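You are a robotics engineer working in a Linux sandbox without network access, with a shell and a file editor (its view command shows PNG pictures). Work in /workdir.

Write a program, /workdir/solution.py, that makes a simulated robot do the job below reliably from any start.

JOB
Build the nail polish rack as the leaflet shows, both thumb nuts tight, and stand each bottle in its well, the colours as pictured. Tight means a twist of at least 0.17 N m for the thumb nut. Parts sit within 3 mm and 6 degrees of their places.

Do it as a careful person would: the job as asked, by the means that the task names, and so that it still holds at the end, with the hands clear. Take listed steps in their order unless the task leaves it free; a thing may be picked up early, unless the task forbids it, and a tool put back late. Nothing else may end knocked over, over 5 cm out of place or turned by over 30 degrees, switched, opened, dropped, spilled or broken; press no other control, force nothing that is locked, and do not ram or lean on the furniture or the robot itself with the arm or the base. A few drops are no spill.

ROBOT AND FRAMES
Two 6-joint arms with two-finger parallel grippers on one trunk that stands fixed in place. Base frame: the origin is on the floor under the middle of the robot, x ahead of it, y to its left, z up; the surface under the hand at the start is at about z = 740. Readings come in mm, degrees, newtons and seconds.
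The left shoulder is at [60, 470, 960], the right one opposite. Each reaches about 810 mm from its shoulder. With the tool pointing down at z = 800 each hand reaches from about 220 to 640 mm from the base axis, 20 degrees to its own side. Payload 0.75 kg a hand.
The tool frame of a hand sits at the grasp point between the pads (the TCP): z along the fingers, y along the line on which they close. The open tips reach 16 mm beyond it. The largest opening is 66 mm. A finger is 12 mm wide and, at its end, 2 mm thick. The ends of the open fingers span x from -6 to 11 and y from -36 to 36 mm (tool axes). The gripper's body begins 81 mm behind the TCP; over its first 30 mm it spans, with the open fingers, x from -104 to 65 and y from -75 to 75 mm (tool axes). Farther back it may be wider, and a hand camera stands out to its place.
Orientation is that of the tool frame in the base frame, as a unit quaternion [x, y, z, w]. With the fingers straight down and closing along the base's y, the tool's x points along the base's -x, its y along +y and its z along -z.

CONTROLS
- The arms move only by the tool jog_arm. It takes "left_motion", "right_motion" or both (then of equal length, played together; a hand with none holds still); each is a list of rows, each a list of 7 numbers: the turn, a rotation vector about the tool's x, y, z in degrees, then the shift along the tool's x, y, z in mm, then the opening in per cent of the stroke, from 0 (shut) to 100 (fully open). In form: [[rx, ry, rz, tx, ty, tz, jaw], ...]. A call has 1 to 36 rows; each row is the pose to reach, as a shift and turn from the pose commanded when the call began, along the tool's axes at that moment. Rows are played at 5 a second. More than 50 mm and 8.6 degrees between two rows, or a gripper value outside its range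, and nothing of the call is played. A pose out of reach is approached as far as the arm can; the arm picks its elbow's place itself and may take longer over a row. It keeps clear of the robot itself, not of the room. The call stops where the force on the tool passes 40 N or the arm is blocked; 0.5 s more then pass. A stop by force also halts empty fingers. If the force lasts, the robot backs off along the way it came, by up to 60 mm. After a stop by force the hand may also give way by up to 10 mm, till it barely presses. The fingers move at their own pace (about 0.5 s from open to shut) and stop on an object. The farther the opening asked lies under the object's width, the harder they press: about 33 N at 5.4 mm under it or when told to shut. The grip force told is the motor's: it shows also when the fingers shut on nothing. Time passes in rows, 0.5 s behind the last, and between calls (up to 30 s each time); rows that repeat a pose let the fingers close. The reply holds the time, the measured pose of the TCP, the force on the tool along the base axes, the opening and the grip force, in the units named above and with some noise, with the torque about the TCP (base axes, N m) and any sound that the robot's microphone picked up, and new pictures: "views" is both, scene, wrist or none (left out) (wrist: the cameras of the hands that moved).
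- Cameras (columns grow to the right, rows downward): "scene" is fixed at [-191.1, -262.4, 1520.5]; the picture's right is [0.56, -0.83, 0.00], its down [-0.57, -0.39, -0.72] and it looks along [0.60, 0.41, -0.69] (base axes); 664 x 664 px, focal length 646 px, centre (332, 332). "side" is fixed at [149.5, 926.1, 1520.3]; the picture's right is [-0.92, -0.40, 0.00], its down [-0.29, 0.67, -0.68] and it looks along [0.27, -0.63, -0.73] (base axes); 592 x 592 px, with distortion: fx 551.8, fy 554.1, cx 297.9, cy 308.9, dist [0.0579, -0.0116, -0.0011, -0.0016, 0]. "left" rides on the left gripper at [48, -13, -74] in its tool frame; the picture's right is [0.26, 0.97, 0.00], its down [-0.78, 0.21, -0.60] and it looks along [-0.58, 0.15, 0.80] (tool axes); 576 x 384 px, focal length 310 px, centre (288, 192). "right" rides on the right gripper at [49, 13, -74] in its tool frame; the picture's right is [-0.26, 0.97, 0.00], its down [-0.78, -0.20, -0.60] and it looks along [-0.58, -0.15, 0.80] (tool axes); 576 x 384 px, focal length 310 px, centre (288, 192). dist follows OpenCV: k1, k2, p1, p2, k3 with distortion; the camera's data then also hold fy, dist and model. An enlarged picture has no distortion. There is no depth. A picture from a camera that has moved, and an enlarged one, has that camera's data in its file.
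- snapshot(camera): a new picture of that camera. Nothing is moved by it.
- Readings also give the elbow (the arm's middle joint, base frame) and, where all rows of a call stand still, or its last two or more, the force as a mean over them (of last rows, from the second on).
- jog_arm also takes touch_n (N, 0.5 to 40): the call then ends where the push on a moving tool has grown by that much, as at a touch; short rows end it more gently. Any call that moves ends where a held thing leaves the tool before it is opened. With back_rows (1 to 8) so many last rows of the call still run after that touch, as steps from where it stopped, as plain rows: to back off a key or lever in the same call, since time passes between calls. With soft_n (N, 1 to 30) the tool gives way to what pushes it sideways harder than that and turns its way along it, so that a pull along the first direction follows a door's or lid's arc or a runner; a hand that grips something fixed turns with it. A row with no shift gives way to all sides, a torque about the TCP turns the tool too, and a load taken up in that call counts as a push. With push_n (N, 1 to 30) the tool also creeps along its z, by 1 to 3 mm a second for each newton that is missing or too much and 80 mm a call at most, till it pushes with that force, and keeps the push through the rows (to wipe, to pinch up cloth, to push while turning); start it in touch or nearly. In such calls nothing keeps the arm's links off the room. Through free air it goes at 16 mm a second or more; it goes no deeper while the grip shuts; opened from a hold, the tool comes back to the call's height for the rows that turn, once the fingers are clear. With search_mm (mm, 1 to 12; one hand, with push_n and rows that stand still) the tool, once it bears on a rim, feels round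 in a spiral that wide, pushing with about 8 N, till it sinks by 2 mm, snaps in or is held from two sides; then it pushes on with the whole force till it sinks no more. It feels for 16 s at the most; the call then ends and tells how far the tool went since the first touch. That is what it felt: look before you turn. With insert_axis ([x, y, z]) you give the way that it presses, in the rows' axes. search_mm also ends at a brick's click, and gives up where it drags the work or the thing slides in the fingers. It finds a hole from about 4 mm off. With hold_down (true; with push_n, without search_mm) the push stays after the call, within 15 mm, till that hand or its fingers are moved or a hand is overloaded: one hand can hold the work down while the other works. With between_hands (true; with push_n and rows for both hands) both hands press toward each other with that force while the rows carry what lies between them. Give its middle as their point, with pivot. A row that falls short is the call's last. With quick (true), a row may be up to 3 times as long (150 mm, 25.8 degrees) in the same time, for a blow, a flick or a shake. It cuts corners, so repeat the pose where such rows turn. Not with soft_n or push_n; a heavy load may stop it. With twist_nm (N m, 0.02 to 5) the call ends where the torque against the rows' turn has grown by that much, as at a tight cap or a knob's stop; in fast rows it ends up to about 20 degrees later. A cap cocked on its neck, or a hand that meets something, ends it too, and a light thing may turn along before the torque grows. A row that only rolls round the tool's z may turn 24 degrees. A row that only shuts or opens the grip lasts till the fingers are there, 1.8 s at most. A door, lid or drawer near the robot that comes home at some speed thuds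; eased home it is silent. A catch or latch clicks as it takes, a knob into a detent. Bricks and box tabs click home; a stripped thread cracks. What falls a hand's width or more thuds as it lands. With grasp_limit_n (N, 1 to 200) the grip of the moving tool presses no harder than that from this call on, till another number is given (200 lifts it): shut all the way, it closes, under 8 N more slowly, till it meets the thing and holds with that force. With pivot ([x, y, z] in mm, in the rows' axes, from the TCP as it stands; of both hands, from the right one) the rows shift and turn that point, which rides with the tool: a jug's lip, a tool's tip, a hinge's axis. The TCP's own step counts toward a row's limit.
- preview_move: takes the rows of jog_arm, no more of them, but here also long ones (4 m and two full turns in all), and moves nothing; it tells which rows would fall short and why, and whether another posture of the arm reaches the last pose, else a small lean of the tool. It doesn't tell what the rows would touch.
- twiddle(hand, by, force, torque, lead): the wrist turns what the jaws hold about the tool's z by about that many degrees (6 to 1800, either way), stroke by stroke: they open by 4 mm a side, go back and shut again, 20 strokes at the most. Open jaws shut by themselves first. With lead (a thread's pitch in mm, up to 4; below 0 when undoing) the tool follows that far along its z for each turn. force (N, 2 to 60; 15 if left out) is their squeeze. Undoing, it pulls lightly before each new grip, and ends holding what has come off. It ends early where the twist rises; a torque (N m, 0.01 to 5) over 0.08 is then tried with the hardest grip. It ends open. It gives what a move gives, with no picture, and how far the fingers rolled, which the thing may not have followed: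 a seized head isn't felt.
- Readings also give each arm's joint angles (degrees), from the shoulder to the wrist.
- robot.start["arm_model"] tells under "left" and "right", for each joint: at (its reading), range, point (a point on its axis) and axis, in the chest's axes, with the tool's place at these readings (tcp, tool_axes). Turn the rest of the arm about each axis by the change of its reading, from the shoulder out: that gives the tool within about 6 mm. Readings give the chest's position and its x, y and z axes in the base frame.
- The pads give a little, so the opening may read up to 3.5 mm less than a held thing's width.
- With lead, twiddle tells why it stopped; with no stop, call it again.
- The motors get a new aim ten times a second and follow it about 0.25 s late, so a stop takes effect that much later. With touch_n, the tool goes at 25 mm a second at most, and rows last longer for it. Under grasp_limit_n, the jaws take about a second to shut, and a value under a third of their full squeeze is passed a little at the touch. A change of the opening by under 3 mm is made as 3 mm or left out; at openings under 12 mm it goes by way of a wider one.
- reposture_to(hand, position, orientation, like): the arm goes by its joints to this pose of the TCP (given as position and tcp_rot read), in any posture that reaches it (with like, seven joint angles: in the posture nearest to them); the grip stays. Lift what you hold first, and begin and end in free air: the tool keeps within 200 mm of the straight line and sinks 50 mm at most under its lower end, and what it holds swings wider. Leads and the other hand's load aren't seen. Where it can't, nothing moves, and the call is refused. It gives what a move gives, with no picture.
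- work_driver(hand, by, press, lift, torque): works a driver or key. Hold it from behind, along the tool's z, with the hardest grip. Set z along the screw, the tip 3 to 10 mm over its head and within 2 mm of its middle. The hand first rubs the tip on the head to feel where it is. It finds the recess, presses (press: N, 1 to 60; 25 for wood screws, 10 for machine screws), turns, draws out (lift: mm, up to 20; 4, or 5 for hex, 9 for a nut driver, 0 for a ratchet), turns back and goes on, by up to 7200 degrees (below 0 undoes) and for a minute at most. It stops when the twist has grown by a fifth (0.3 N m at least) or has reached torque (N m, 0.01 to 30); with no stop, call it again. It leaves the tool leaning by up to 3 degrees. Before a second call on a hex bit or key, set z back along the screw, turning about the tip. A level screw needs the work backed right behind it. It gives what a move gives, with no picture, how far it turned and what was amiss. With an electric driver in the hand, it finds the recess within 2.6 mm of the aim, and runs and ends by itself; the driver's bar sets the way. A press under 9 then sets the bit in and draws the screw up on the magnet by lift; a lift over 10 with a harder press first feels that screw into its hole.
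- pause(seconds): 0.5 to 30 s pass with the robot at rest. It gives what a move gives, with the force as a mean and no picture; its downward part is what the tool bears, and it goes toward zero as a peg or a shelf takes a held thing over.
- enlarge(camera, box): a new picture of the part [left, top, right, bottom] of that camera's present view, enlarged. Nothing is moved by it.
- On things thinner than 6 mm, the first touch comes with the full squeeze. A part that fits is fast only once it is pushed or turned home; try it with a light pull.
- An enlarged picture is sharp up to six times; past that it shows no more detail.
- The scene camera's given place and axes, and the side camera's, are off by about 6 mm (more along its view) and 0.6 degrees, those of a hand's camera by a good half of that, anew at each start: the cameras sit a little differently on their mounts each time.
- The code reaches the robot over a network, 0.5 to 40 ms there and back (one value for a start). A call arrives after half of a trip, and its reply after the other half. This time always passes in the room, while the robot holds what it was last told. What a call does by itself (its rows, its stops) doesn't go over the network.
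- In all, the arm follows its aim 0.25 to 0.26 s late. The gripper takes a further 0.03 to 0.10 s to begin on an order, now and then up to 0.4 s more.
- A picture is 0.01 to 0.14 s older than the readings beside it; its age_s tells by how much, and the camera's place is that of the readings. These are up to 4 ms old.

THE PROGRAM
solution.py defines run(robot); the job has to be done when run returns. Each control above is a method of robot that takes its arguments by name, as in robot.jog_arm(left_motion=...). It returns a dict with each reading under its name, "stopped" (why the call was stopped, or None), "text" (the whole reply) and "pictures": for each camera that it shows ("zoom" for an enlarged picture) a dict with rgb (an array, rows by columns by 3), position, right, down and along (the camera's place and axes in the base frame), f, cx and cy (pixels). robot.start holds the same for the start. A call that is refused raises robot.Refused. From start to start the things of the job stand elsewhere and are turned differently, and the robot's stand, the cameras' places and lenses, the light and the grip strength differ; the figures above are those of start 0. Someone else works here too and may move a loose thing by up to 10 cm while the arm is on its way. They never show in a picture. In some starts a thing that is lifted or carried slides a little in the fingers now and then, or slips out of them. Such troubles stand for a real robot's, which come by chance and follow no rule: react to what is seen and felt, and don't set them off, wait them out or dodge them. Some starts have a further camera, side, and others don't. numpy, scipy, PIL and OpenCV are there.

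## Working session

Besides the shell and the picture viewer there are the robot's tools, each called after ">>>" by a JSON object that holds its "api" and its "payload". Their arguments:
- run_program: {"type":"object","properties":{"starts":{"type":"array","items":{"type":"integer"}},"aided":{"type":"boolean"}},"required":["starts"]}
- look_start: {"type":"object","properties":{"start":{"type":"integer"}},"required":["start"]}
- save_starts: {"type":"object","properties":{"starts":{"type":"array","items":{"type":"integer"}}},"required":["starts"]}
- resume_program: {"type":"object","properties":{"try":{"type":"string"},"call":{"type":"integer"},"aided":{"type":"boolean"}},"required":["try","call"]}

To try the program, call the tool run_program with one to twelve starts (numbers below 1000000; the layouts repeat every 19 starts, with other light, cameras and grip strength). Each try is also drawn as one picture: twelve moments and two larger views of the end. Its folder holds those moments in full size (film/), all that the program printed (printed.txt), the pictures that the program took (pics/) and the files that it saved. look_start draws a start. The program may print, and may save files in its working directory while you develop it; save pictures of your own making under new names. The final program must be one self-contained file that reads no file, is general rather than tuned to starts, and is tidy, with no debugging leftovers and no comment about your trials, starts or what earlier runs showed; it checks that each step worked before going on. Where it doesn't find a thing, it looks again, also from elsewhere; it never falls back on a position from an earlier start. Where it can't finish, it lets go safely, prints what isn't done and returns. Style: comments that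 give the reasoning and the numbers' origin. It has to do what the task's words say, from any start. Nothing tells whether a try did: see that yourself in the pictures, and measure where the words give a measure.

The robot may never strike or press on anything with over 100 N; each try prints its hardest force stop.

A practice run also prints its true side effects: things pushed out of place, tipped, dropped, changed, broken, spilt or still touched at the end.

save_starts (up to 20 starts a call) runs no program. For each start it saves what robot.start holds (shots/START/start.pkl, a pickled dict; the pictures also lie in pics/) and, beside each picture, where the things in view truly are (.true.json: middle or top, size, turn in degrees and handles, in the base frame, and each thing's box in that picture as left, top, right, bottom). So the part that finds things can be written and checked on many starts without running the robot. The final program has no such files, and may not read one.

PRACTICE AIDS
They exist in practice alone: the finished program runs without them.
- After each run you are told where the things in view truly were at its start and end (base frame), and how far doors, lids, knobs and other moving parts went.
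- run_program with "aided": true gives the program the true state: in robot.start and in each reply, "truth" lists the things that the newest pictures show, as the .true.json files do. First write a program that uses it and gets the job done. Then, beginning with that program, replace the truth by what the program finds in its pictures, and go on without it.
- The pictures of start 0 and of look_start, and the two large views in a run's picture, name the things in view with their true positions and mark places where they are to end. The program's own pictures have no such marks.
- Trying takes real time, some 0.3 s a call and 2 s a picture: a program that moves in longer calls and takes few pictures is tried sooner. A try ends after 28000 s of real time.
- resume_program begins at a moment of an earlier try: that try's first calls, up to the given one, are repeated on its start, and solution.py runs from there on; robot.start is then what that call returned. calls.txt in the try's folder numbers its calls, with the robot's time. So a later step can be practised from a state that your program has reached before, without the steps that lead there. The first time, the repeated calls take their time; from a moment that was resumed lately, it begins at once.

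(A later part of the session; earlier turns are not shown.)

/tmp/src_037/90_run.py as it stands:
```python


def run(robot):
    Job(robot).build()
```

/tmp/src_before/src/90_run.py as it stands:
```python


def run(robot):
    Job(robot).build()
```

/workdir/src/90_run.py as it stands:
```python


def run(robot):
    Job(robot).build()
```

>>> {"api": "run_program", "payload": {"starts": [172,175,177,181,184,186,188,189,190,192,197,199]}}

```text
start 172: the program ran to its end; ended at 1302 s after 679 calls; force stops 1, the hardest at 42 N; side effects: none; picture: runs/042_start172/film.png
truly, at the start (base frame, mm): rack base middle [419.0, 106.0, 751.0], turned -3.0 degrees; stepped rack side middle [440.0, 310.0, 804.0], turned -96.0 degrees; rack tier middle [362.0, 379.0, 749.0], turned 2.0 degrees; stepped rack side middle [433.0, 244.0, 804.0], turned -96.0 degrees; rack tier middle [475.0, 513.0, 749.0], turned -8.0 degrees; red nail polish middle [409.0, -48.0, 779.0], turned -128.0 degrees; pink nail polish middle [492.0, -123.0, 779.0], turned 110.0 degrees; white nail polish middle [236.0, 153.0, 779.0], turned 39.0 degrees; orange nail polish middle [391.0, -146.0, 779.0], turned 167.0 degrees; yellow nail polish middle [508.0, -67.0, 779.0], turned 81.0 degrees; green nail polish middle [404.0, -205.0, 779.0], turned 106.0 degrees; blue nail polish middle [323.0, -60.0, 779.0], turned 64.0 degrees; purple nail polish middle [302.0, -189.0, 779.0], turned -109.0 degrees; black nail polish middle [255.0, -368.0, 779.0], turned -159.0 degrees; thumb nut middle [263.0, 231.0, 746.0], turned -65.0 degrees; thumb nut middle [315.0, 250.0, 746.0], turned 14.0 degrees
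truly, at the end (base frame, mm): rack base middle [436.0, 113.0, 751.0], turned -3.0 degrees; stepped rack side middle [342.0, 139.0, 808.0], turned -3.0 degrees; rack tier middle [435.0, 111.0, 801.0], turned -3.0 degrees; stepped rack side middle [532.0, 129.0, 808.0], turned -3.0 degrees; rack tier middle [438.0, 158.0, 847.0], turned 177.0 degrees; red nail polish middle [383.0, 59.0, 791.0], turned -115.0 degrees; pink nail polish middle [433.0, 57.0, 791.0], turned 136.0 degrees; white nail polish middle [483.0, 54.0, 791.0], turned 125.0 degrees; orange nail polish middle [386.0, 114.0, 839.0], turned 163.0 degrees; yellow nail polish middle [436.0, 110.0, 839.0], turned 78.0 degrees; green nail polish middle [485.0, 108.0, 839.0], turned 116.0 degrees; blue nail polish middle [388.0, 161.0, 885.0], turned 76.0 degrees; purple nail polish middle [438.0, 159.0, 885.0], turned -66.0 degrees; black nail polish middle [488.0, 155.0, 885.0], turned -105.0 degrees; thumb nut middle [343.0, 163.0, 862.0], turned -84.0 degrees; thumb nut middle [533.0, 153.0, 862.0], turned -167.0 degrees
215 s: the left arm was stopped: stopped in row 3 (left hand): the force on the tool passed its limit at 42 N (the readings are from after the stop); the commanded pose is now the measured one
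256 s: the tier is not where it was
The rack is built, both nuts are tight and all bottles are in their wells.

start 175: the program ran to its end; ended at 1207 s after 620 calls; force stops 0; side effects: none; picture: runs/042_start175/film.png
truly, at the start (base frame, mm): rack base middle [523.0, -9.0, 751.0], turned -67.0 degrees; stepped rack side middle [581.0, 346.0, 804.0], turned -103.0 degrees; rack tier middle [632.0, 426.0, 749.0], turned 178.0 degrees; stepped rack side middle [565.0, 282.0, 804.0], turned -103.0 degrees; rack tier middle [518.0, 635.0, 749.0], turned -84.0 degrees; red nail polish middle [335.0, -51.0, 779.0], turned -117.0 degrees; pink nail polish middle [249.0, -224.0, 779.0], turned 75.0 degrees; white nail polish middle [341.0, 264.0, 779.0], turned 50.0 degrees; orange nail polish middle [320.0, 69.0, 779.0], turned 140.0 degrees; yellow nail polish middle [530.0, -214.0, 779.0], turned -92.0 degrees; green nail polish middle [440.0, -207.0, 779.0], turned 2.0 degrees; blue nail polish middle [655.0, -192.0, 779.0], turned -70.0 degrees; purple nail polish middle [262.0, 97.0, 779.0], turned 79.0 degrees; black nail polish middle [446.0, -357.0, 779.0], turned 74.0 degrees; thumb nut middle [449.0, 548.0, 746.0], turned 21.0 degrees; thumb nut middle [244.0, 201.0, 746.0], turned -158.0 degrees
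truly, at the end (base frame, mm): rack base middle [397.0, 193.0, 751.0], turned -68.0 degrees; stepped rack side middle [381.0, 289.0, 808.0], turned -68.0 degrees; rack tier middle [439.0, 210.0, 847.0], turned 113.0 degrees; stepped rack side middle [453.0, 113.0, 808.0], turned -68.0 degrees; rack tier middle [394.0, 192.0, 801.0], turned 113.0 degrees; red nail polish middle [325.0, 218.0, 791.0], turned -80.0 degrees; pink nail polish middle [345.0, 171.0, 791.0], turned 9.0 degrees; white nail polish middle [364.0, 125.0, 791.0], turned -49.0 degrees; orange nail polish middle [375.0, 238.0, 839.0], turned -153.0 degrees; yellow nail polish middle [394.0, 192.0, 839.0], turned 5.0 degrees; green nail polish middle [413.0, 146.0, 839.0], turned 95.0 degrees; blue nail polish middle [420.0, 256.0, 885.0], turned -5.0 degrees; purple nail polish middle [439.0, 210.0, 885.0], turned 101.0 degrees; black nail polish middle [459.0, 164.0, 885.0], turned 141.0 degrees; thumb nut middle [403.0, 298.0, 862.0], turned -34.0 degrees; thumb nut middle [476.0, 122.0, 862.0], turned -160.0 degrees
The rack is built, both nuts are tight and all bottles are in their wells.

start 177: the program ran to its end; ended at 1203 s after 566 calls; force stops 0; side effects: none; picture: runs/042_start177/film.png
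truly, at the start (base frame, mm): rack base middle [439.0, 56.0, 751.0], turned 92.0 degrees; stepped rack side middle [533.0, 301.0, 804.0], turned -103.0 degrees; rack tier middle [420.0, 375.0, 749.0], turned 0.0 degrees; stepped rack side middle [518.0, 237.0, 804.0], turned -103.0 degrees; rack tier middle [586.0, 479.0, 749.0], turned -24.0 degrees; red nail polish middle [571.0, -238.0, 779.0], turned 163.0 degrees; pink nail polish middle [477.0, -170.0, 779.0], turned 19.0 degrees; white nail polish middle [564.0, -107.0, 779.0], turned -3.0 degrees; orange nail polish middle [321.0, -219.0, 779.0], turned 154.0 degrees; yellow nail polish middle [459.0, -255.0, 779.0], turned -153.0 degrees; green nail polish middle [606.0, -27.0, 779.0], turned -165.0 degrees; blue nail polish middle [579.0, -186.0, 779.0], turned -102.0 degrees; purple nail polish middle [328.0, -358.0, 779.0], turned -173.0 degrees; black nail polish middle [357.0, -115.0, 779.0], turned 130.0 degrees; thumb nut middle [355.0, 439.0, 746.0], turned -105.0 degrees; thumb nut middle [277.0, 399.0, 746.0], turned -123.0 degrees
truly, at the end (base frame, mm): rack base middle [309.0, 61.0, 751.0], turned 93.0 degrees; stepped rack side middle [293.0, -35.0, 808.0], turned 93.0 degrees; rack tier middle [312.0, 61.0, 801.0], turned -87.0 degrees; stepped rack side middle [283.0, 155.0, 808.0], turned 93.0 degrees; rack tier middle [265.0, 59.0, 847.0], turned -87.0 degrees; red nail polish middle [369.0, 15.0, 791.0], turned 117.0 degrees; pink nail polish middle [366.0, 64.0, 791.0], turned 97.0 degrees; white nail polish middle [363.0, 114.0, 791.0], turned 90.0 degrees; orange nail polish middle [315.0, 12.0, 839.0], turned 97.0 degrees; yellow nail polish middle [312.0, 61.0, 839.0],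 turned -59.0 degrees; green nail polish middle [310.0, 110.0, 839.0], turned 168.0 degrees; blue nail polish middle [268.0, 9.0, 885.0], turned -84.0 degrees; purple nail polish middle [265.0, 59.0, 885.0], turned -140.0 degrees; black nail polish middle [262.0, 109.0, 885.0], turned 35.0 degrees; thumb nut middle [259.0, 154.0, 862.0], turned 176.0 degrees; thumb nut middle [269.0, -36.0, 862.0], turned 159.0 degrees
609 s: the blue bottle is not where it was
709 s: the right arm was stopped: stopped in row 5 (right hand): the held thing left the tool; the commanded pose is now the measured one
The rack is built, both nuts are tight and all bottles are in their wells.

start 181: the program ran to its end; ended at 1114 s after 577 calls; force stops 0; side effects: none; picture: runs/042_start181/film.png
truly, at the start (base frame, mm): rack base middle [500.0, 87.0, 751.0], turned -166.0 degrees; stepped rack side middle [486.0, 314.0, 804.0], turned -70.0 degrees; rack tier middle [499.0, 570.0, 749.0], turned 175.0 degrees; stepped rack side middle [509.0, 252.0, 804.0], turned -70.0 degrees; rack tier middle [341.0, 424.0, 749.0], turned -10.0 degrees; red nail polish middle [392.0, -363.0, 779.0], turned 7.0 degrees; pink nail polish middle [669.0, -297.0, 779.0], turned -48.0 degrees; white nail polish middle [578.0, -101.0, 779.0], turned -141.0 degrees; orange nail polish middle [341.0, -282.0, 779.0], turned 96.0 degrees; yellow nail polish middle [250.0, -167.0, 779.0], turned 179.0 degrees; green nail polish middle [485.0, -394.0, 779.0], turned -3.0 degrees; blue nail polish middle [380.0, -145.0, 779.0], turned 46.0 degrees; purple nail polish middle [573.0, -173.0, 779.0], turned 129.0 degrees; black nail polish middle [257.0, -23.0, 779.0], turned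 -154.0 degrees; thumb nut middle [241.0, 265.0, 746.0], turned -31.0 degrees; thumb nut middle [286.0, 52.0, 746.0], turned 106.0 degrees
truly, at the end (base frame, mm): rack base middle [350.0, 97.0, 751.0], turned -168.0 degrees; stepped rack side middle [447.0, 97.0, 808.0], turned -168.0 degrees; rack tier middle [359.0, 52.0, 847.0], turned -167.0 degrees; stepped rack side middle [262.0, 55.0, 808.0], turned -168.0 degrees; rack tier middle [349.0, 100.0, 801.0], turned 13.0 degrees; red nail polish middle [387.0, 163.0, 791.0], turned 64.0 degrees; pink nail polish middle [338.0, 152.0, 791.0], turned 10.0 degrees; white nail polish middle [289.0, 142.0, 791.0], turned -115.0 degrees; orange nail polish middle [398.0, 110.0, 839.0], turned 139.0 degrees; yellow nail polish middle [350.0, 99.0, 839.0], turned -153.0 degrees; green nail polish middle [301.0, 89.0, 839.0], turned 69.0 degrees; blue nail polish middle [409.0, 63.0, 885.0], turned 58.0 degrees; purple nail polish middle [359.0, 52.0, 885.0], turned 156.0 degrees; black nail polish middle [310.0, 42.0, 885.0], turned -141.0 degrees; thumb nut middle [267.0, 32.0, 862.0], turned -147.0 degrees; thumb nut middle [452.0, 73.0, 862.0], turned 98.0 degrees
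The rack is built, both nuts are tight and all bottles are in their wells.

start 184: the program ran to its end; ended at 1064 s after 570 calls; force stops 0; side effects: none; picture: runs/042_start184/film.png
truly, at the start (base frame, mm): rack base middle [443.0, 122.0, 751.0], turned -89.0 degrees; stepped rack side middle [476.0, 362.0, 804.0], turned -91.0 degrees; rack tier middle [290.0, 314.0, 749.0], turned 5.0 degrees; stepped rack side middle [475.0, 296.0, 804.0], turned -91.0 degrees; rack tier middle [385.0, 607.0, 749.0], turned 175.0 degrees; red nail polish middle [389.0, -190.0, 779.0], turned -120.0 degrees; pink nail polish middle [360.0, -58.0, 779.0], turned -163.0 degrees; white nail polish middle [230.0, -259.0, 779.0], turned -101.0 degrees; orange nail polish middle [232.0, -165.0, 779.0], turned -1.0 degrees; yellow nail polish middle [486.0, -168.0, 779.0], turned 28.0 degrees; green nail polish middle [403.0, -129.0, 779.0], turned -36.0 degrees; blue nail polish middle [345.0, -282.0, 779.0], turned -160.0 degrees; purple nail polish middle [410.0, -58.0, 779.0], turned 103.0 degrees; black nail polish middle [471.0, -231.0, 779.0], turned 3.0 degrees; thumb nut middle [239.0, -47.0, 746.0], turned -34.0 degrees; thumb nut middle [297.0, 55.0, 746.0], turned -151.0 degrees
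truly, at the end (base frame, mm): rack base middle [313.0, 112.0, 751.0], turned -87.0 degrees; stepped rack side middle [329.0, 208.0, 808.0], turned -87.0 degrees; rack tier middle [359.0, 114.0, 847.0], turned -87.0 degrees; stepped rack side middle [340.0, 19.0, 808.0], turned -87.0 degrees; rack tier middle [311.0, 113.0, 801.0], turned 93.0 degrees; red nail polish middle [254.0, 160.0, 791.0], turned -102.0 degrees; pink nail polish middle [256.0, 109.0, 791.0], turned -159.0 degrees; white nail polish middle [259.0, 60.0, 791.0], turned 23.0 degrees; orange nail polish middle [308.0, 162.0, 839.0], turned 32.0 degrees; yellow nail polish middle [311.0, 113.0, 839.0], turned 46.0 degrees; green nail polish middle [314.0, 63.0, 839.0], turned -48.0 degrees; blue nail polish middle [356.0, 164.0, 885.0], turned -113.0 degrees; purple nail polish middle [359.0, 115.0, 885.0], turned 135.0 degrees; black nail polish middle [361.0, 65.0, 885.0], turned 35.0 degrees; thumb nut middle [363.0, 20.0, 862.0], turned -24.0 degrees; thumb nut middle [353.0, 210.0, 862.0], turned -140.0 degrees
The rack is built, both nuts are tight and all bottles are in their wells.

start 186: the program ran to its end; ended at 1118 s after 578 calls; force stops 0; side effects: none; picture: runs/042_start186/film.png
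truly, at the start (base frame, mm): rack base middle [414.0, -2.0, 751.0], turned -89.0 degrees; stepped rack side middle [552.0, 248.0, 804.0], turned -107.0 degrees; rack tier middle [396.0, 338.0, 749.0], turned 3.0 degrees; stepped rack side middle [533.0, 185.0, 804.0], turned -107.0 degrees; rack tier middle [412.0, 431.0, 749.0], turned 13.0 degrees; red nail polish middle [497.0, -219.0, 779.0], turned -30.0 degrees; pink nail polish middle [661.0, -316.0, 779.0], turned -31.0 degrees; white nail polish middle [565.0, -205.0, 779.0], turned -79.0 degrees; orange nail polish middle [268.0, -321.0, 779.0], turned 66.0 degrees; yellow nail polish middle [477.0, -371.0, 779.0], turned -41.0 degrees; green nail polish middle [551.0, -93.0, 779.0], turned -91.0 degrees; blue nail polish middle [584.0, 99.0, 779.0], turned 139.0 degrees; purple nail polish middle [275.0, -165.0, 779.0], turned -94.0 degrees; black nail polish middle [377.0, -316.0, 779.0], turned 105.0 degrees; thumb nut middle [571.0, -19.0, 746.0], turned 166.0 degrees; thumb nut middle [256.0, 86.0, 746.0], turned 95.0 degrees
truly, at the end (base frame, mm): rack base middle [306.0, 100.0, 751.0], turned -88.0 degrees; stepped rack side middle [324.0, 196.0, 808.0], turned -89.0 degrees; rack tier middle [352.0, 101.0, 847.0], turned -88.0 degrees; stepped rack side middle [331.0, 6.0, 808.0], turned -88.0 degrees; rack tier middle [304.0, 100.0, 801.0], turned -88.0 degrees; red nail polish middle [248.0, 149.0, 791.0], turned 3.0 degrees; pink nail polish middle [250.0, 99.0, 791.0], turned 15.0 degrees; white nail polish middle [251.0, 49.0, 791.0], turned -61.0 degrees; orange nail polish middle [302.0, 150.0, 839.0], turned 129.0 degrees; yellow nail polish middle [304.0, 101.0, 839.0], turned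 -9.0 degrees; green nail polish middle [306.0, 50.0, 839.0], turned -104.0 degrees; blue nail polish middle [351.0, 151.0, 885.0], turned 126.0 degrees; purple nail polish middle [353.0, 101.0, 885.0], turned -91.0 degrees; black nail polish middle [355.0, 52.0, 885.0], turned 138.0 degrees; thumb nut middle [355.0, 7.0, 862.0], turned -19.0 degrees; thumb nut middle [348.0, 196.0, 862.0], turned -15.0 degrees
152 s: the rack is not where it was
The rack is built, both nuts are tight and all bottles are in their wells.

start 188: the program ran to its end; ended at 1015 s after 524 calls; force stops 0; side effects: none; picture: runs/042_start188/film.png
truly, at the start (base frame, mm): rack base middle [423.0, -54.0, 751.0], turned 83.0 degrees; stepped rack side middle [467.0, 241.0, 804.0], turned -92.0 degrees; rack tier middle [386.0, 438.0, 749.0], turned 84.0 degrees; stepped rack side middle [465.0, 175.0, 804.0], turned -92.0 degrees; rack tier middle [598.0, 316.0, 749.0], turned 74.0 degrees; red nail polish middle [357.0, -434.0, 779.0], turned 98.0 degrees; pink nail polish middle [561.0, -68.0, 779.0], turned 155.0 degrees; white nail polish middle [491.0, -216.0, 779.0], turned -3.0 degrees; orange nail polish middle [342.0, -281.0, 779.0], turned -169.0 degrees; yellow nail polish middle [432.0, -216.0, 779.0], turned 68.0 degrees; green nail polish middle [391.0, -361.0, 779.0], turned 63.0 degrees; blue nail polish middle [595.0, -327.0, 779.0], turned -36.0 degrees; purple nail polish middle [259.0, -256.0, 779.0], turned 53.0 degrees; black nail polish middle [475.0, -273.0, 779.0], turned -166.0 degrees; thumb nut middle [253.0, 182.0, 746.0], turned -154.0 degrees; thumb nut middle [482.0, 104.0, 746.0], turned -30.0 degrees
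truly, at the end (base frame, mm): rack base middle [335.0, 41.0, 751.0], turned 71.0 degrees; stepped rack side middle [284.0, -41.0, 808.0], turned 71.0 degrees; rack tier middle [338.0, 41.0, 801.0], turned -109.0 degrees; stepped rack side middle [346.0, 138.0, 808.0], turned 71.0 degrees; rack tier middle [293.0, 56.0, 847.0], turned -109.0 degrees; red nail polish middle [373.0, -23.0, 791.0], turned 65.0 degrees; pink nail polish middle [389.0, 24.0, 791.0], turned -149.0 degrees; white nail polish middle [405.0, 71.0, 791.0], turned 53.0 degrees; orange nail polish middle [321.0, -6.0, 839.0], turned -53.0 degrees; yellow nail polish middle [338.0, 41.0, 839.0], turned 154.0 degrees; green nail polish middle [354.0, 89.0, 839.0], turned 134.0 degrees; blue nail polish middle [277.0, 10.0, 885.0], turned 19.0 degrees; purple nail polish middle [293.0, 57.0, 885.0], turned 79.0 degrees; black nail polish middle [309.0, 104.0, 885.0], turned -124.0 degrees; thumb nut middle [323.0, 146.0, 862.0], turned -47.0 degrees; thumb nut middle [262.0, -33.0, 862.0], turned 156.0 degrees
The rack is built, both nuts are tight and all bottles are in their wells.

start 189: the program ran to its end; ended at 1381 s after 712 calls; force stops 0; side effects: none; picture: runs/042_start189/film.png
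truly, at the start (base frame, mm): rack base middle [503.0, 0.0, 751.0], turned -90.0 degrees; stepped rack side middle [557.0, 242.0, 804.0], turned -101.0 degrees; rack tier middle [632.0, 410.0, 749.0], turned 87.0 degrees; stepped rack side middle [544.0, 177.0, 804.0], turned -101.0 degrees; rack tier middle [495.0, 459.0, 749.0], turned 94.0 degrees; red nail polish middle [656.0, -72.0, 779.0], turned -73.0 degrees; pink nail polish middle [589.0, -289.0, 779.0], turned -39.0 degrees; white nail polish middle [355.0, 78.0, 779.0], turned 162.0 degrees; orange nail polish middle [495.0, -357.0, 779.0], turned -178.0 degrees; yellow nail polish middle [295.0, -242.0, 779.0], turned -17.0 degrees; green nail polish middle [486.0, -234.0, 779.0], turned -13.0 degrees; blue nail polish middle [390.0, -353.0, 779.0], turned 37.0 degrees; purple nail polish middle [542.0, -188.0, 779.0], turned 155.0 degrees; black nail polish middle [651.0, -11.0, 779.0], turned 177.0 degrees; thumb nut middle [312.0, 166.0, 746.0], turned -8.0 degrees; thumb nut middle [334.0, -9.0, 746.0], turned -69.0 degrees
truly, at the end (base frame, mm): rack base middle [342.0, 135.0, 751.0], turned -91.0 degrees; stepped rack side middle [365.0, 230.0, 808.0], turned -91.0 degrees; rack tier middle [388.0, 135.0, 847.0], turned 89.0 degrees; stepped rack side middle [363.0, 40.0, 808.0], turned -91.0 degrees; rack tier middle [340.0, 135.0, 801.0], turned 89.0 degrees; red nail polish middle [286.0, 186.0, 791.0], turned 34.0 degrees; pink nail polish middle [286.0, 137.0, 791.0], turned 5.0 degrees; white nail polish middle [286.0, 86.0, 791.0], turned 52.0 degrees; orange nail polish middle [340.0, 185.0, 839.0], turned -104.0 degrees; yellow nail polish middle [340.0, 135.0, 839.0], turned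 27.0 degrees; green nail polish middle [339.0, 86.0, 839.0], turned 17.0 degrees; blue nail polish middle [389.0, 184.0, 885.0], turned 97.0 degrees; purple nail polish middle [388.0, 134.0, 885.0], turned -162.0 degrees; black nail polish middle [388.0, 84.0, 885.0], turned -34.0 degrees; thumb nut middle [387.0, 40.0, 862.0], turned -118.0 degrees; thumb nut middle [389.0, 230.0, 862.0], turned -66.0 degrees
732 s: the fingers have missed the nut
The rack is built, both nuts are tight and all bottles are in their wells.

start 190: the program ran to its end; ended at 892 s after 472 calls; force stops 0; side effects: none; picture: runs/042_start190/film.png
truly, at the start (base frame, mm): rack base middle [346.0, 21.0, 751.0], turned 7.0 degrees; stepped rack side middle [362.0, 339.0, 804.0], turned -107.0 degrees; rack tier middle [432.0, 644.0, 749.0], turned 16.0 degrees; stepped rack side middle [342.0, 276.0, 804.0], turned -107.0 degrees; rack tier middle [461.0, 505.0, 749.0], turned -166.0 degrees; red nail polish middle [475.0, -173.0, 779.0], turned -106.0 degrees; pink nail polish middle [378.0, -121.0, 779.0], turned 0.0 degrees; white nail polish middle [237.0, 217.0, 779.0], turned 38.0 degrees; orange nail polish middle [336.0, -194.0, 779.0], turned 9.0 degrees; yellow nail polish middle [431.0, -241.0, 779.0], turned 22.0 degrees; green nail polish middle [595.0, -163.0, 779.0], turned 95.0 degrees; blue nail polish middle [458.0, -118.0, 779.0], turned 22.0 degrees; purple nail polish middle [538.0, -57.0, 779.0], turned 121.0 degrees; black nail polish middle [587.0, 47.0, 779.0], turned -43.0 degrees; thumb nut middle [398.0, 158.0, 746.0], turned 147.0 degrees; thumb nut middle [350.0, 159.0, 746.0], turned 74.0 degrees
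truly, at the end (base frame, mm): rack base middle [346.0, 21.0, 751.0], turned 6.0 degrees; stepped rack side middle [250.0, 32.0, 808.0], turned 6.0 degrees; rack tier middle [346.0, 19.0, 801.0], turned 7.0 degrees; stepped rack side middle [438.0, 53.0, 808.0], turned 6.0 degrees; rack tier middle [341.0, 66.0, 847.0], turned -174.0 degrees; red nail polish middle [303.0, -40.0, 791.0], turned -9.0 degrees; pink nail polish middle [353.0, -35.0, 791.0], turned -99.0 degrees; white nail polish middle [402.0, -30.0, 791.0], turned 30.0 degrees; orange nail polish middle [297.0, 13.0, 839.0], turned 46.0 degrees; yellow nail polish middle [346.0, 19.0, 839.0], turned 73.0 degrees; green nail polish middle [396.0, 25.0, 839.0], turned 146.0 degrees; blue nail polish middle [291.0, 61.0, 885.0], turned 43.0 degrees; purple nail polish middle [341.0, 67.0, 885.0], turned 158.0 degrees; black nail polish middle [391.0, 71.0, 885.0], turned -51.0 degrees; thumb nut middle [436.0, 77.0, 862.0], turned -33.0 degrees; thumb nut middle [247.0, 56.0, 862.0], turned -134.0 degrees
The rack is built, both nuts are tight and all bottles are in their wells.

start 192: the program ran to its end; ended at 1235 s after 614 calls; force stops 0; side effects: none; picture: runs/042_start192/film.png
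truly, at the start (base frame, mm): rack base middle [461.0, 119.0, 751.0], turned 99.0 degrees; stepped rack side middle [437.0, 433.0, 804.0], turned -70.0 degrees; rack tier middle [291.0, 380.0, 749.0], turned 74.0 degrees; stepped rack side middle [459.0, 371.0, 804.0], turned -70.0 degrees; rack tier middle [349.0, 568.0, 749.0], turned -163.0 degrees; red nail polish middle [384.0, -212.0, 779.0], turned -94.0 degrees; pink nail polish middle [444.0, -224.0, 779.0], turned -105.0 degrees; white nail polish middle [588.0, -70.0, 779.0], turned -34.0 degrees; orange nail polish middle [516.0, -161.0, 779.0], turned 85.0 degrees; yellow nail polish middle [309.0, -58.0, 779.0], turned -30.0 degrees; green nail polish middle [388.0, -56.0, 779.0], turned 9.0 degrees; blue nail polish middle [512.0, -60.0, 779.0], turned -87.0 degrees; purple nail polish middle [261.0, -309.0, 779.0], turned 5.0 degrees; black nail polish middle [329.0, -191.0, 779.0], turned 142.0 degrees; thumb nut middle [606.0, 125.0, 746.0], turned 157.0 degrees; thumb nut middle [285.0, 217.0, 746.0], turned 78.0 degrees
truly, at the end (base frame, mm): rack base middle [423.0, 143.0, 751.0], turned 101.0 degrees; stepped rack side middle [420.0, 46.0, 808.0], turned 101.0 degrees; rack tier middle [379.0, 135.0, 847.0], turned 101.0 degrees; stepped rack side middle [385.0, 232.0, 808.0], turned 100.0 degrees; rack tier middle [426.0, 143.0, 801.0], turned 101.0 degrees; red nail polish middle [488.0, 104.0, 791.0], turned -38.0 degrees; pink nail polish middle [479.0, 153.0, 791.0], turned 11.0 degrees; white nail polish middle [469.0, 202.0, 791.0], turned 82.0 degrees; orange nail polish middle [434.0, 94.0, 839.0], turned -174.0 degrees; yellow nail polish middle [426.0, 143.0, 839.0],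 turned -109.0 degrees; green nail polish middle [417.0, 192.0, 839.0], turned -99.0 degrees; blue nail polish middle [389.0, 85.0, 885.0], turned -61.0 degrees; purple nail polish middle [378.0, 135.0, 885.0], turned 31.0 degrees; black nail polish middle [369.0, 184.0, 885.0], turned 168.0 degrees; thumb nut middle [361.0, 228.0, 862.0], turned -124.0 degrees; thumb nut middle [396.0, 41.0, 862.0], turned 156.0 degrees
The rack is built, both nuts are tight and all bottles are in their wells.

start 197: the program ran to its end; ended at 1865 s after 884 calls; force stops 2, the hardest at 40 N; side effects: none; picture: runs/042_start197/film.png
truly, at the start (base frame, mm): rack base middle [464.0, -63.0, 751.0], turned 176.0 degrees; stepped rack side middle [592.0, 248.0, 804.0], turned -97.0 degrees; rack tier middle [470.0, 325.0, 749.0], turned 0.0 degrees; stepped rack side middle [584.0, 183.0, 804.0], turned -97.0 degrees; rack tier middle [520.0, 481.0, 749.0], turned 69.0 degrees; red nail polish middle [643.0, 10.0, 779.0], turned -42.0 degrees; pink nail polish middle [633.0, -298.0, 779.0], turned 161.0 degrees; white nail polish middle [671.0, -210.0, 779.0], turned 31.0 degrees; orange nail polish middle [520.0, -428.0, 779.0], turned -145.0 degrees; yellow nail polish middle [691.0, -301.0, 779.0], turned -113.0 degrees; green nail polish middle [433.0, -366.0, 779.0], turned 93.0 degrees; blue nail polish middle [430.0, -209.0, 779.0], turned -81.0 degrees; purple nail polish middle [428.0, -289.0, 779.0], turned -174.0 degrees; black nail polish middle [602.0, -222.0, 779.0], turned -56.0 degrees; thumb nut middle [480.0, 128.0, 746.0], turned 20.0 degrees; thumb nut middle [297.0, 29.0, 746.0], turned 128.0 degrees
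truly, at the end (base frame, mm): rack base middle [372.0, 151.0, 751.0], turned 174.0 degrees; stepped rack side middle [464.0, 120.0, 808.0], turned 174.0 degrees; rack tier middle [367.0, 105.0, 847.0], turned -6.0 degrees; stepped rack side middle [276.0, 138.0, 808.0], turned 174.0 degrees; rack tier middle [372.0, 153.0, 801.0], turned -5.0 degrees; red nail polish middle [427.0, 202.0, 791.0], turned 179.0 degrees; pink nail polish middle [378.0, 206.0, 791.0], turned -155.0 degrees; white nail polish middle [328.0, 211.0, 791.0], turned 133.0 degrees; orange nail polish middle [422.0, 147.0, 839.0], turned -105.0 degrees; yellow nail polish middle [372.0, 153.0, 839.0], turned -70.0 degrees; green nail polish middle [323.0, 157.0, 839.0], turned 118.0 degrees; blue nail polish middle [417.0, 99.0, 885.0], turned -41.0 degrees; purple nail polish middle [367.0, 105.0, 885.0], turned -134.0 degrees; black nail polish middle [317.0, 110.0, 885.0], turned -16.0 degrees; thumb nut middle [273.0, 115.0, 862.0], turned -156.0 degrees; thumb nut middle [461.0, 96.0, 862.0], turned 128.0 degrees
125 s: the thumb nut is not where it was
173 s: the left arm was stopped: stopped in row 10 (left hand): the held thing left the tool; the commanded pose is now the measured one
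585 s: the nut lies the other way up
655 s: the left arm was stopped: stopped in row 1 (left hand): the force on the tool passed its limit at 40 N (the readings are from after the stop); the commanded pose is now the measured one
667 s: the left arm was stopped: stopped in row 6 (left hand): the force on the tool passed its limit at 40 N (the readings are from after the stop); the commanded pose is now the measured one
1254 s: the left arm was stopped: stopped in row 5 (left hand): the held thing left the tool; the commanded pose is now the measured one
1354 s: the right arm was stopped: stopped in row 5 (right hand): the held thing left the tool; the commanded pose is now the measured one
1390 s: the pink bottle has turned in the fingers
1442 s: the right arm was stopped: stopped in row 5 (right hand): the held thing left the tool; the commanded pose is now the measured one
1496 s: the pink bottle has turned in the fingers
1547 s: the pink bottle is not where it was
1700 s: the left arm was stopped: stopped in row 5 (left hand): the held thing left the tool; the commanded pose is now the measured one
The rack is built, both nuts are tight and all bottles are in their wells.

start 199: the program ran to its end; ended at 1071 s after 572 calls; force stops 0; side effects: none; picture: runs/042_start199/film.png
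truly, at the start (base frame, mm): rack base middle [430.0, -10.0, 751.0], turned -80.0 degrees; stepped rack side middle [518.0, 236.0, 804.0], turned -84.0 degrees; rack tier middle [396.0, 325.0, 749.0], turned 12.0 degrees; stepped rack side middle [525.0, 170.0, 804.0], turned -84.0 degrees; rack tier middle [495.0, 500.0, 749.0], turned -33.0 degrees; red nail polish middle [367.0, -175.0, 779.0], turned 126.0 degrees; pink nail polish middle [249.0, -219.0, 779.0], turned 158.0 degrees; white nail polish middle [569.0, -237.0, 779.0], turned -77.0 degrees; orange nail polish middle [461.0, -293.0, 779.0], turned -38.0 degrees; yellow nail polish middle [462.0, -510.0, 779.0], turned -113.0 degrees; green nail polish middle [575.0, -419.0, 779.0], turned -5.0 degrees; blue nail polish middle [334.0, -339.0, 779.0], turned 29.0 degrees; purple nail polish middle [279.0, 20.0, 779.0], turned -107.0 degrees; black nail polish middle [314.0, -258.0, 779.0], turned -79.0 degrees; thumb nut middle [609.0, 53.0, 746.0], turned 89.0 degrees; thumb nut middle [319.0, 246.0, 746.0], turned 125.0 degrees
truly, at the end (base frame, mm): rack base middle [299.0, 98.0, 751.0], turned -93.0 degrees; stepped rack side middle [325.0, 191.0, 808.0], turned -93.0 degrees; rack tier middle [297.0, 98.0, 801.0], turned -92.0 degrees; stepped rack side middle [317.0, 2.0, 808.0], turned -93.0 degrees; rack tier middle [345.0, 95.0, 847.0], turned -92.0 degrees; red nail polish middle [245.0, 150.0, 791.0], turned 139.0 degrees; pink nail polish middle [243.0, 101.0, 791.0], turned 141.0 degrees; white nail polish middle [240.0, 51.0, 791.0], turned 42.0 degrees; orange nail polish middle [299.0, 148.0, 839.0], turned 20.0 degrees; yellow nail polish middle [297.0, 98.0, 839.0], turned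 -54.0 degrees; green nail polish middle [295.0, 48.0, 839.0], turned 23.0 degrees; blue nail polish middle [347.0, 145.0, 885.0], turned 72.0 degrees; purple nail polish middle [346.0, 95.0, 885.0], turned -109.0 degrees; black nail polish middle [343.0, 45.0, 885.0], turned -66.0 degrees; thumb nut middle [341.0, 1.0, 862.0], turned -70.0 degrees; thumb nut middle [349.0, 190.0, 862.0], turned 42.0 degrees
The rack is built, both nuts are tight and all bottles are in their wells.
```

```bash
cd /workdir; cat src/*.py | cmp - solution.py && echo "solution.py = src"; ls runs | grep '^042'; ls runs/042_start197 runs/042_start197/film; cat runs/042_start197/printed.txt; grep -n "twiddle" runs/042_start197/calls.txt | cut -c1-400; ls runs/042_start197/pics | wc -l
```

```text
solution.py = src
042_start172
042_start175
042_start177
042_start181
042_start184
042_start186
042_start188
042_start189
042_start190
042_start192
042_start197
042_start199
runs/042_start197:
calls.txt
film
film.png
pics
printed.txt
solution.py

runs/042_start197/film:
00_0s.png
01_44s.png
02_136s.png
03_204s.png
04_293s.png
05_413s.png
06_652s.png
07_901s.png
08_1118s.png
09_1314s.png
10_1652s.png
11_1865s.png
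125 s: the thumb nut is not where it was
173 s: the left arm was stopped: stopped in row 10 (left hand): the held thing left the tool; the commanded pose is now the measured one
585 s: the nut lies the other way up
655 s: the left arm was stopped: stopped in row 1 (left hand): the force on the tool passed its limit at 40 N (the readings are from after the stop); the commanded pose is now the measured one
667 s: the left arm was stopped: stopped in row 6 (left hand): the force on the tool passed its limit at 40 N (the readings are from after the stop); the commanded pose is now the measured one
1254 s: the left arm was stopped: stopped in row 5 (left hand): the held thing left the tool; the commanded pose is now the measured one
1354 s: the right arm was stopped: stopped in row 5 (right hand): the held thing left the tool; the commanded pose is now the measured one
1390 s: the pink bottle has turned in the fingers
1442 s: the right arm was stopped: stopped in row 5 (right hand): the held thing left the tool; the commanded pose is now the measured one
1496 s: the pink bottle has turned in the fingers
1547 s: the pink bottle is not where it was
1700 s: the left arm was stopped: stopped in row 5 (left hand): the held thing left the tool; the commanded pose is now the measured one
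The rack is built, both nuts are tight and all bottles are in their wells.
344
```

View /workdir/runs/042_start197/film.png

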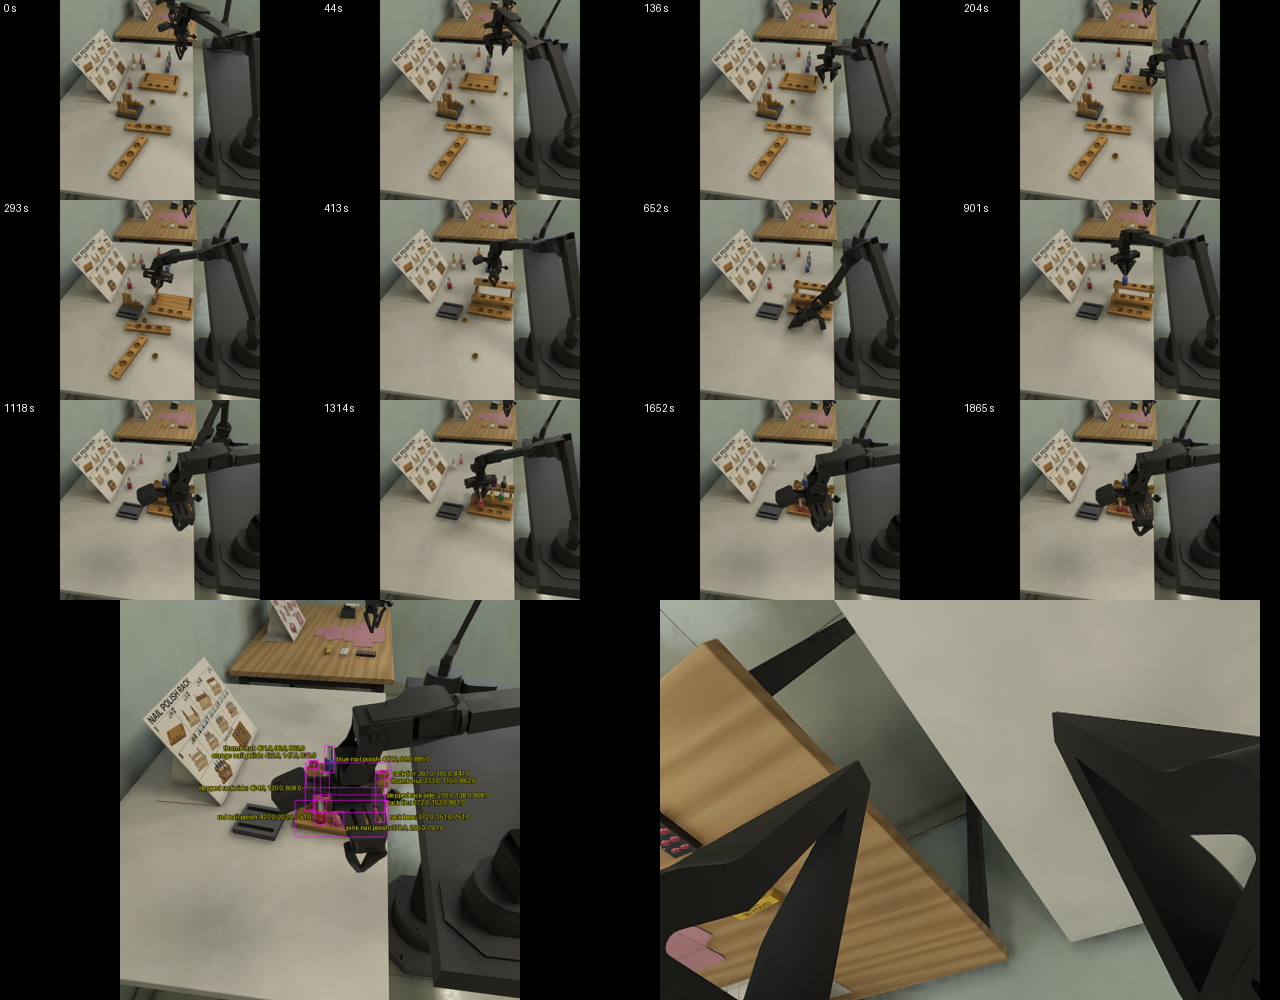

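```bash
cd /workdir; head -5 runs/042_start197/calls.txt | cut -c1-300; cut -d' ' -f2-6 runs/042_start197/calls.txt | grep -o -i "twid[a-z]*\|work_driver\|jog_arm\|snapshot\|preview_move\|reposture_to\|pause\|enlarge" | sort | uniq -c; grep -n -i "twist" runs/042_start197/calls.txt | cut -c1-300 | tail -12; sed -n '1,60p' src/00_doc*; grep -n "def " src/80_job.py src/90_run.py
```

```text
1 0.8 s reposture_to
2 4.4 s jog_arm
3 5.1 s reposture_to
4 7.5 s jog_arm
5 7.5 s snapshot
    701 jog_arm
     15 reposture_to
    168 snapshot
"""Builds the nail polish rack of the leaflet and stands the nine bottles in it.

The arms' readings are some degrees off and the parts fit with half a millimetre to spare, so the
hand cameras do all the measuring: edge models of the parts are fitted to their pictures, and the
sights of the base also calibrate the joints. Each part is measured again just before it is taken,
in the fingers, and in its seat; a step that hasn't worked is looked at afresh and tried again.
"""
src/80_job.py:16:def way_through(*poses):
src/80_job.py:25:def effort(T, spare=0):
src/80_job.py:35:def finished(T, last):
src/80_job.py:46:    def way_for_base(self):
src/80_job.py:55:        def gaps(way):
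src/80_job.py:58:        def overhang(T):
src/80_job.py:61:        def work(T, spare):
src/80_job.py:82:    def clear_for(self, way):
src/80_job.py:94:    def best_pinch(self, way):
src/80_job.py:117:    def slide_base(self, way):
src/80_job.py:154:    def place_base(self):
src/80_job.py:170:    def see_rack_or_fail(self, shot):
src/80_job.py:175:    def fetch(self, step):
src/80_job.py:207:    def bring_nearer(self, parts, target, limit):
src/80_job.py:213:    def make_room(self, parts):
src/80_job.py:223:    def height_in_hand(self, arm, seat):
src/80_job.py:228:    def enter_straight(self, arm, S, rise):
src/80_job.py:239:    def enter_by_corner(self, arm, S, rise):
src/80_job.py:245:        def tool(inside_x, inside_y, height, along, across):
src/80_job.py:254:    def insert(self, arm, step):
src/80_job.py:287:    def tighten(self, arm, nut):
src/80_job.py:289:        def stroke(angle, step, twist):
src/80_job.py:318:    def go_to_nut(self, nut):
src/80_job.py:330:    def seen_seated(self, shots, part):
src/80_job.py:341:    def check(self, part, shots):
src/80_job.py:357:    def look_at_rack(self, point, swing):
src/80_job.py:368:    def part_in(self, step):
src/80_job.py:371:    def do(self, step):
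src/80_job.py:398:    def inspect(self, steps):
src/80_job.py:408:    def attempt(self, action, *arguments):
src/80_job.py:419:    def build(self):
src/80_job.py:444:    def finish(self):
src/90_run.py:3:def run(robot):
```

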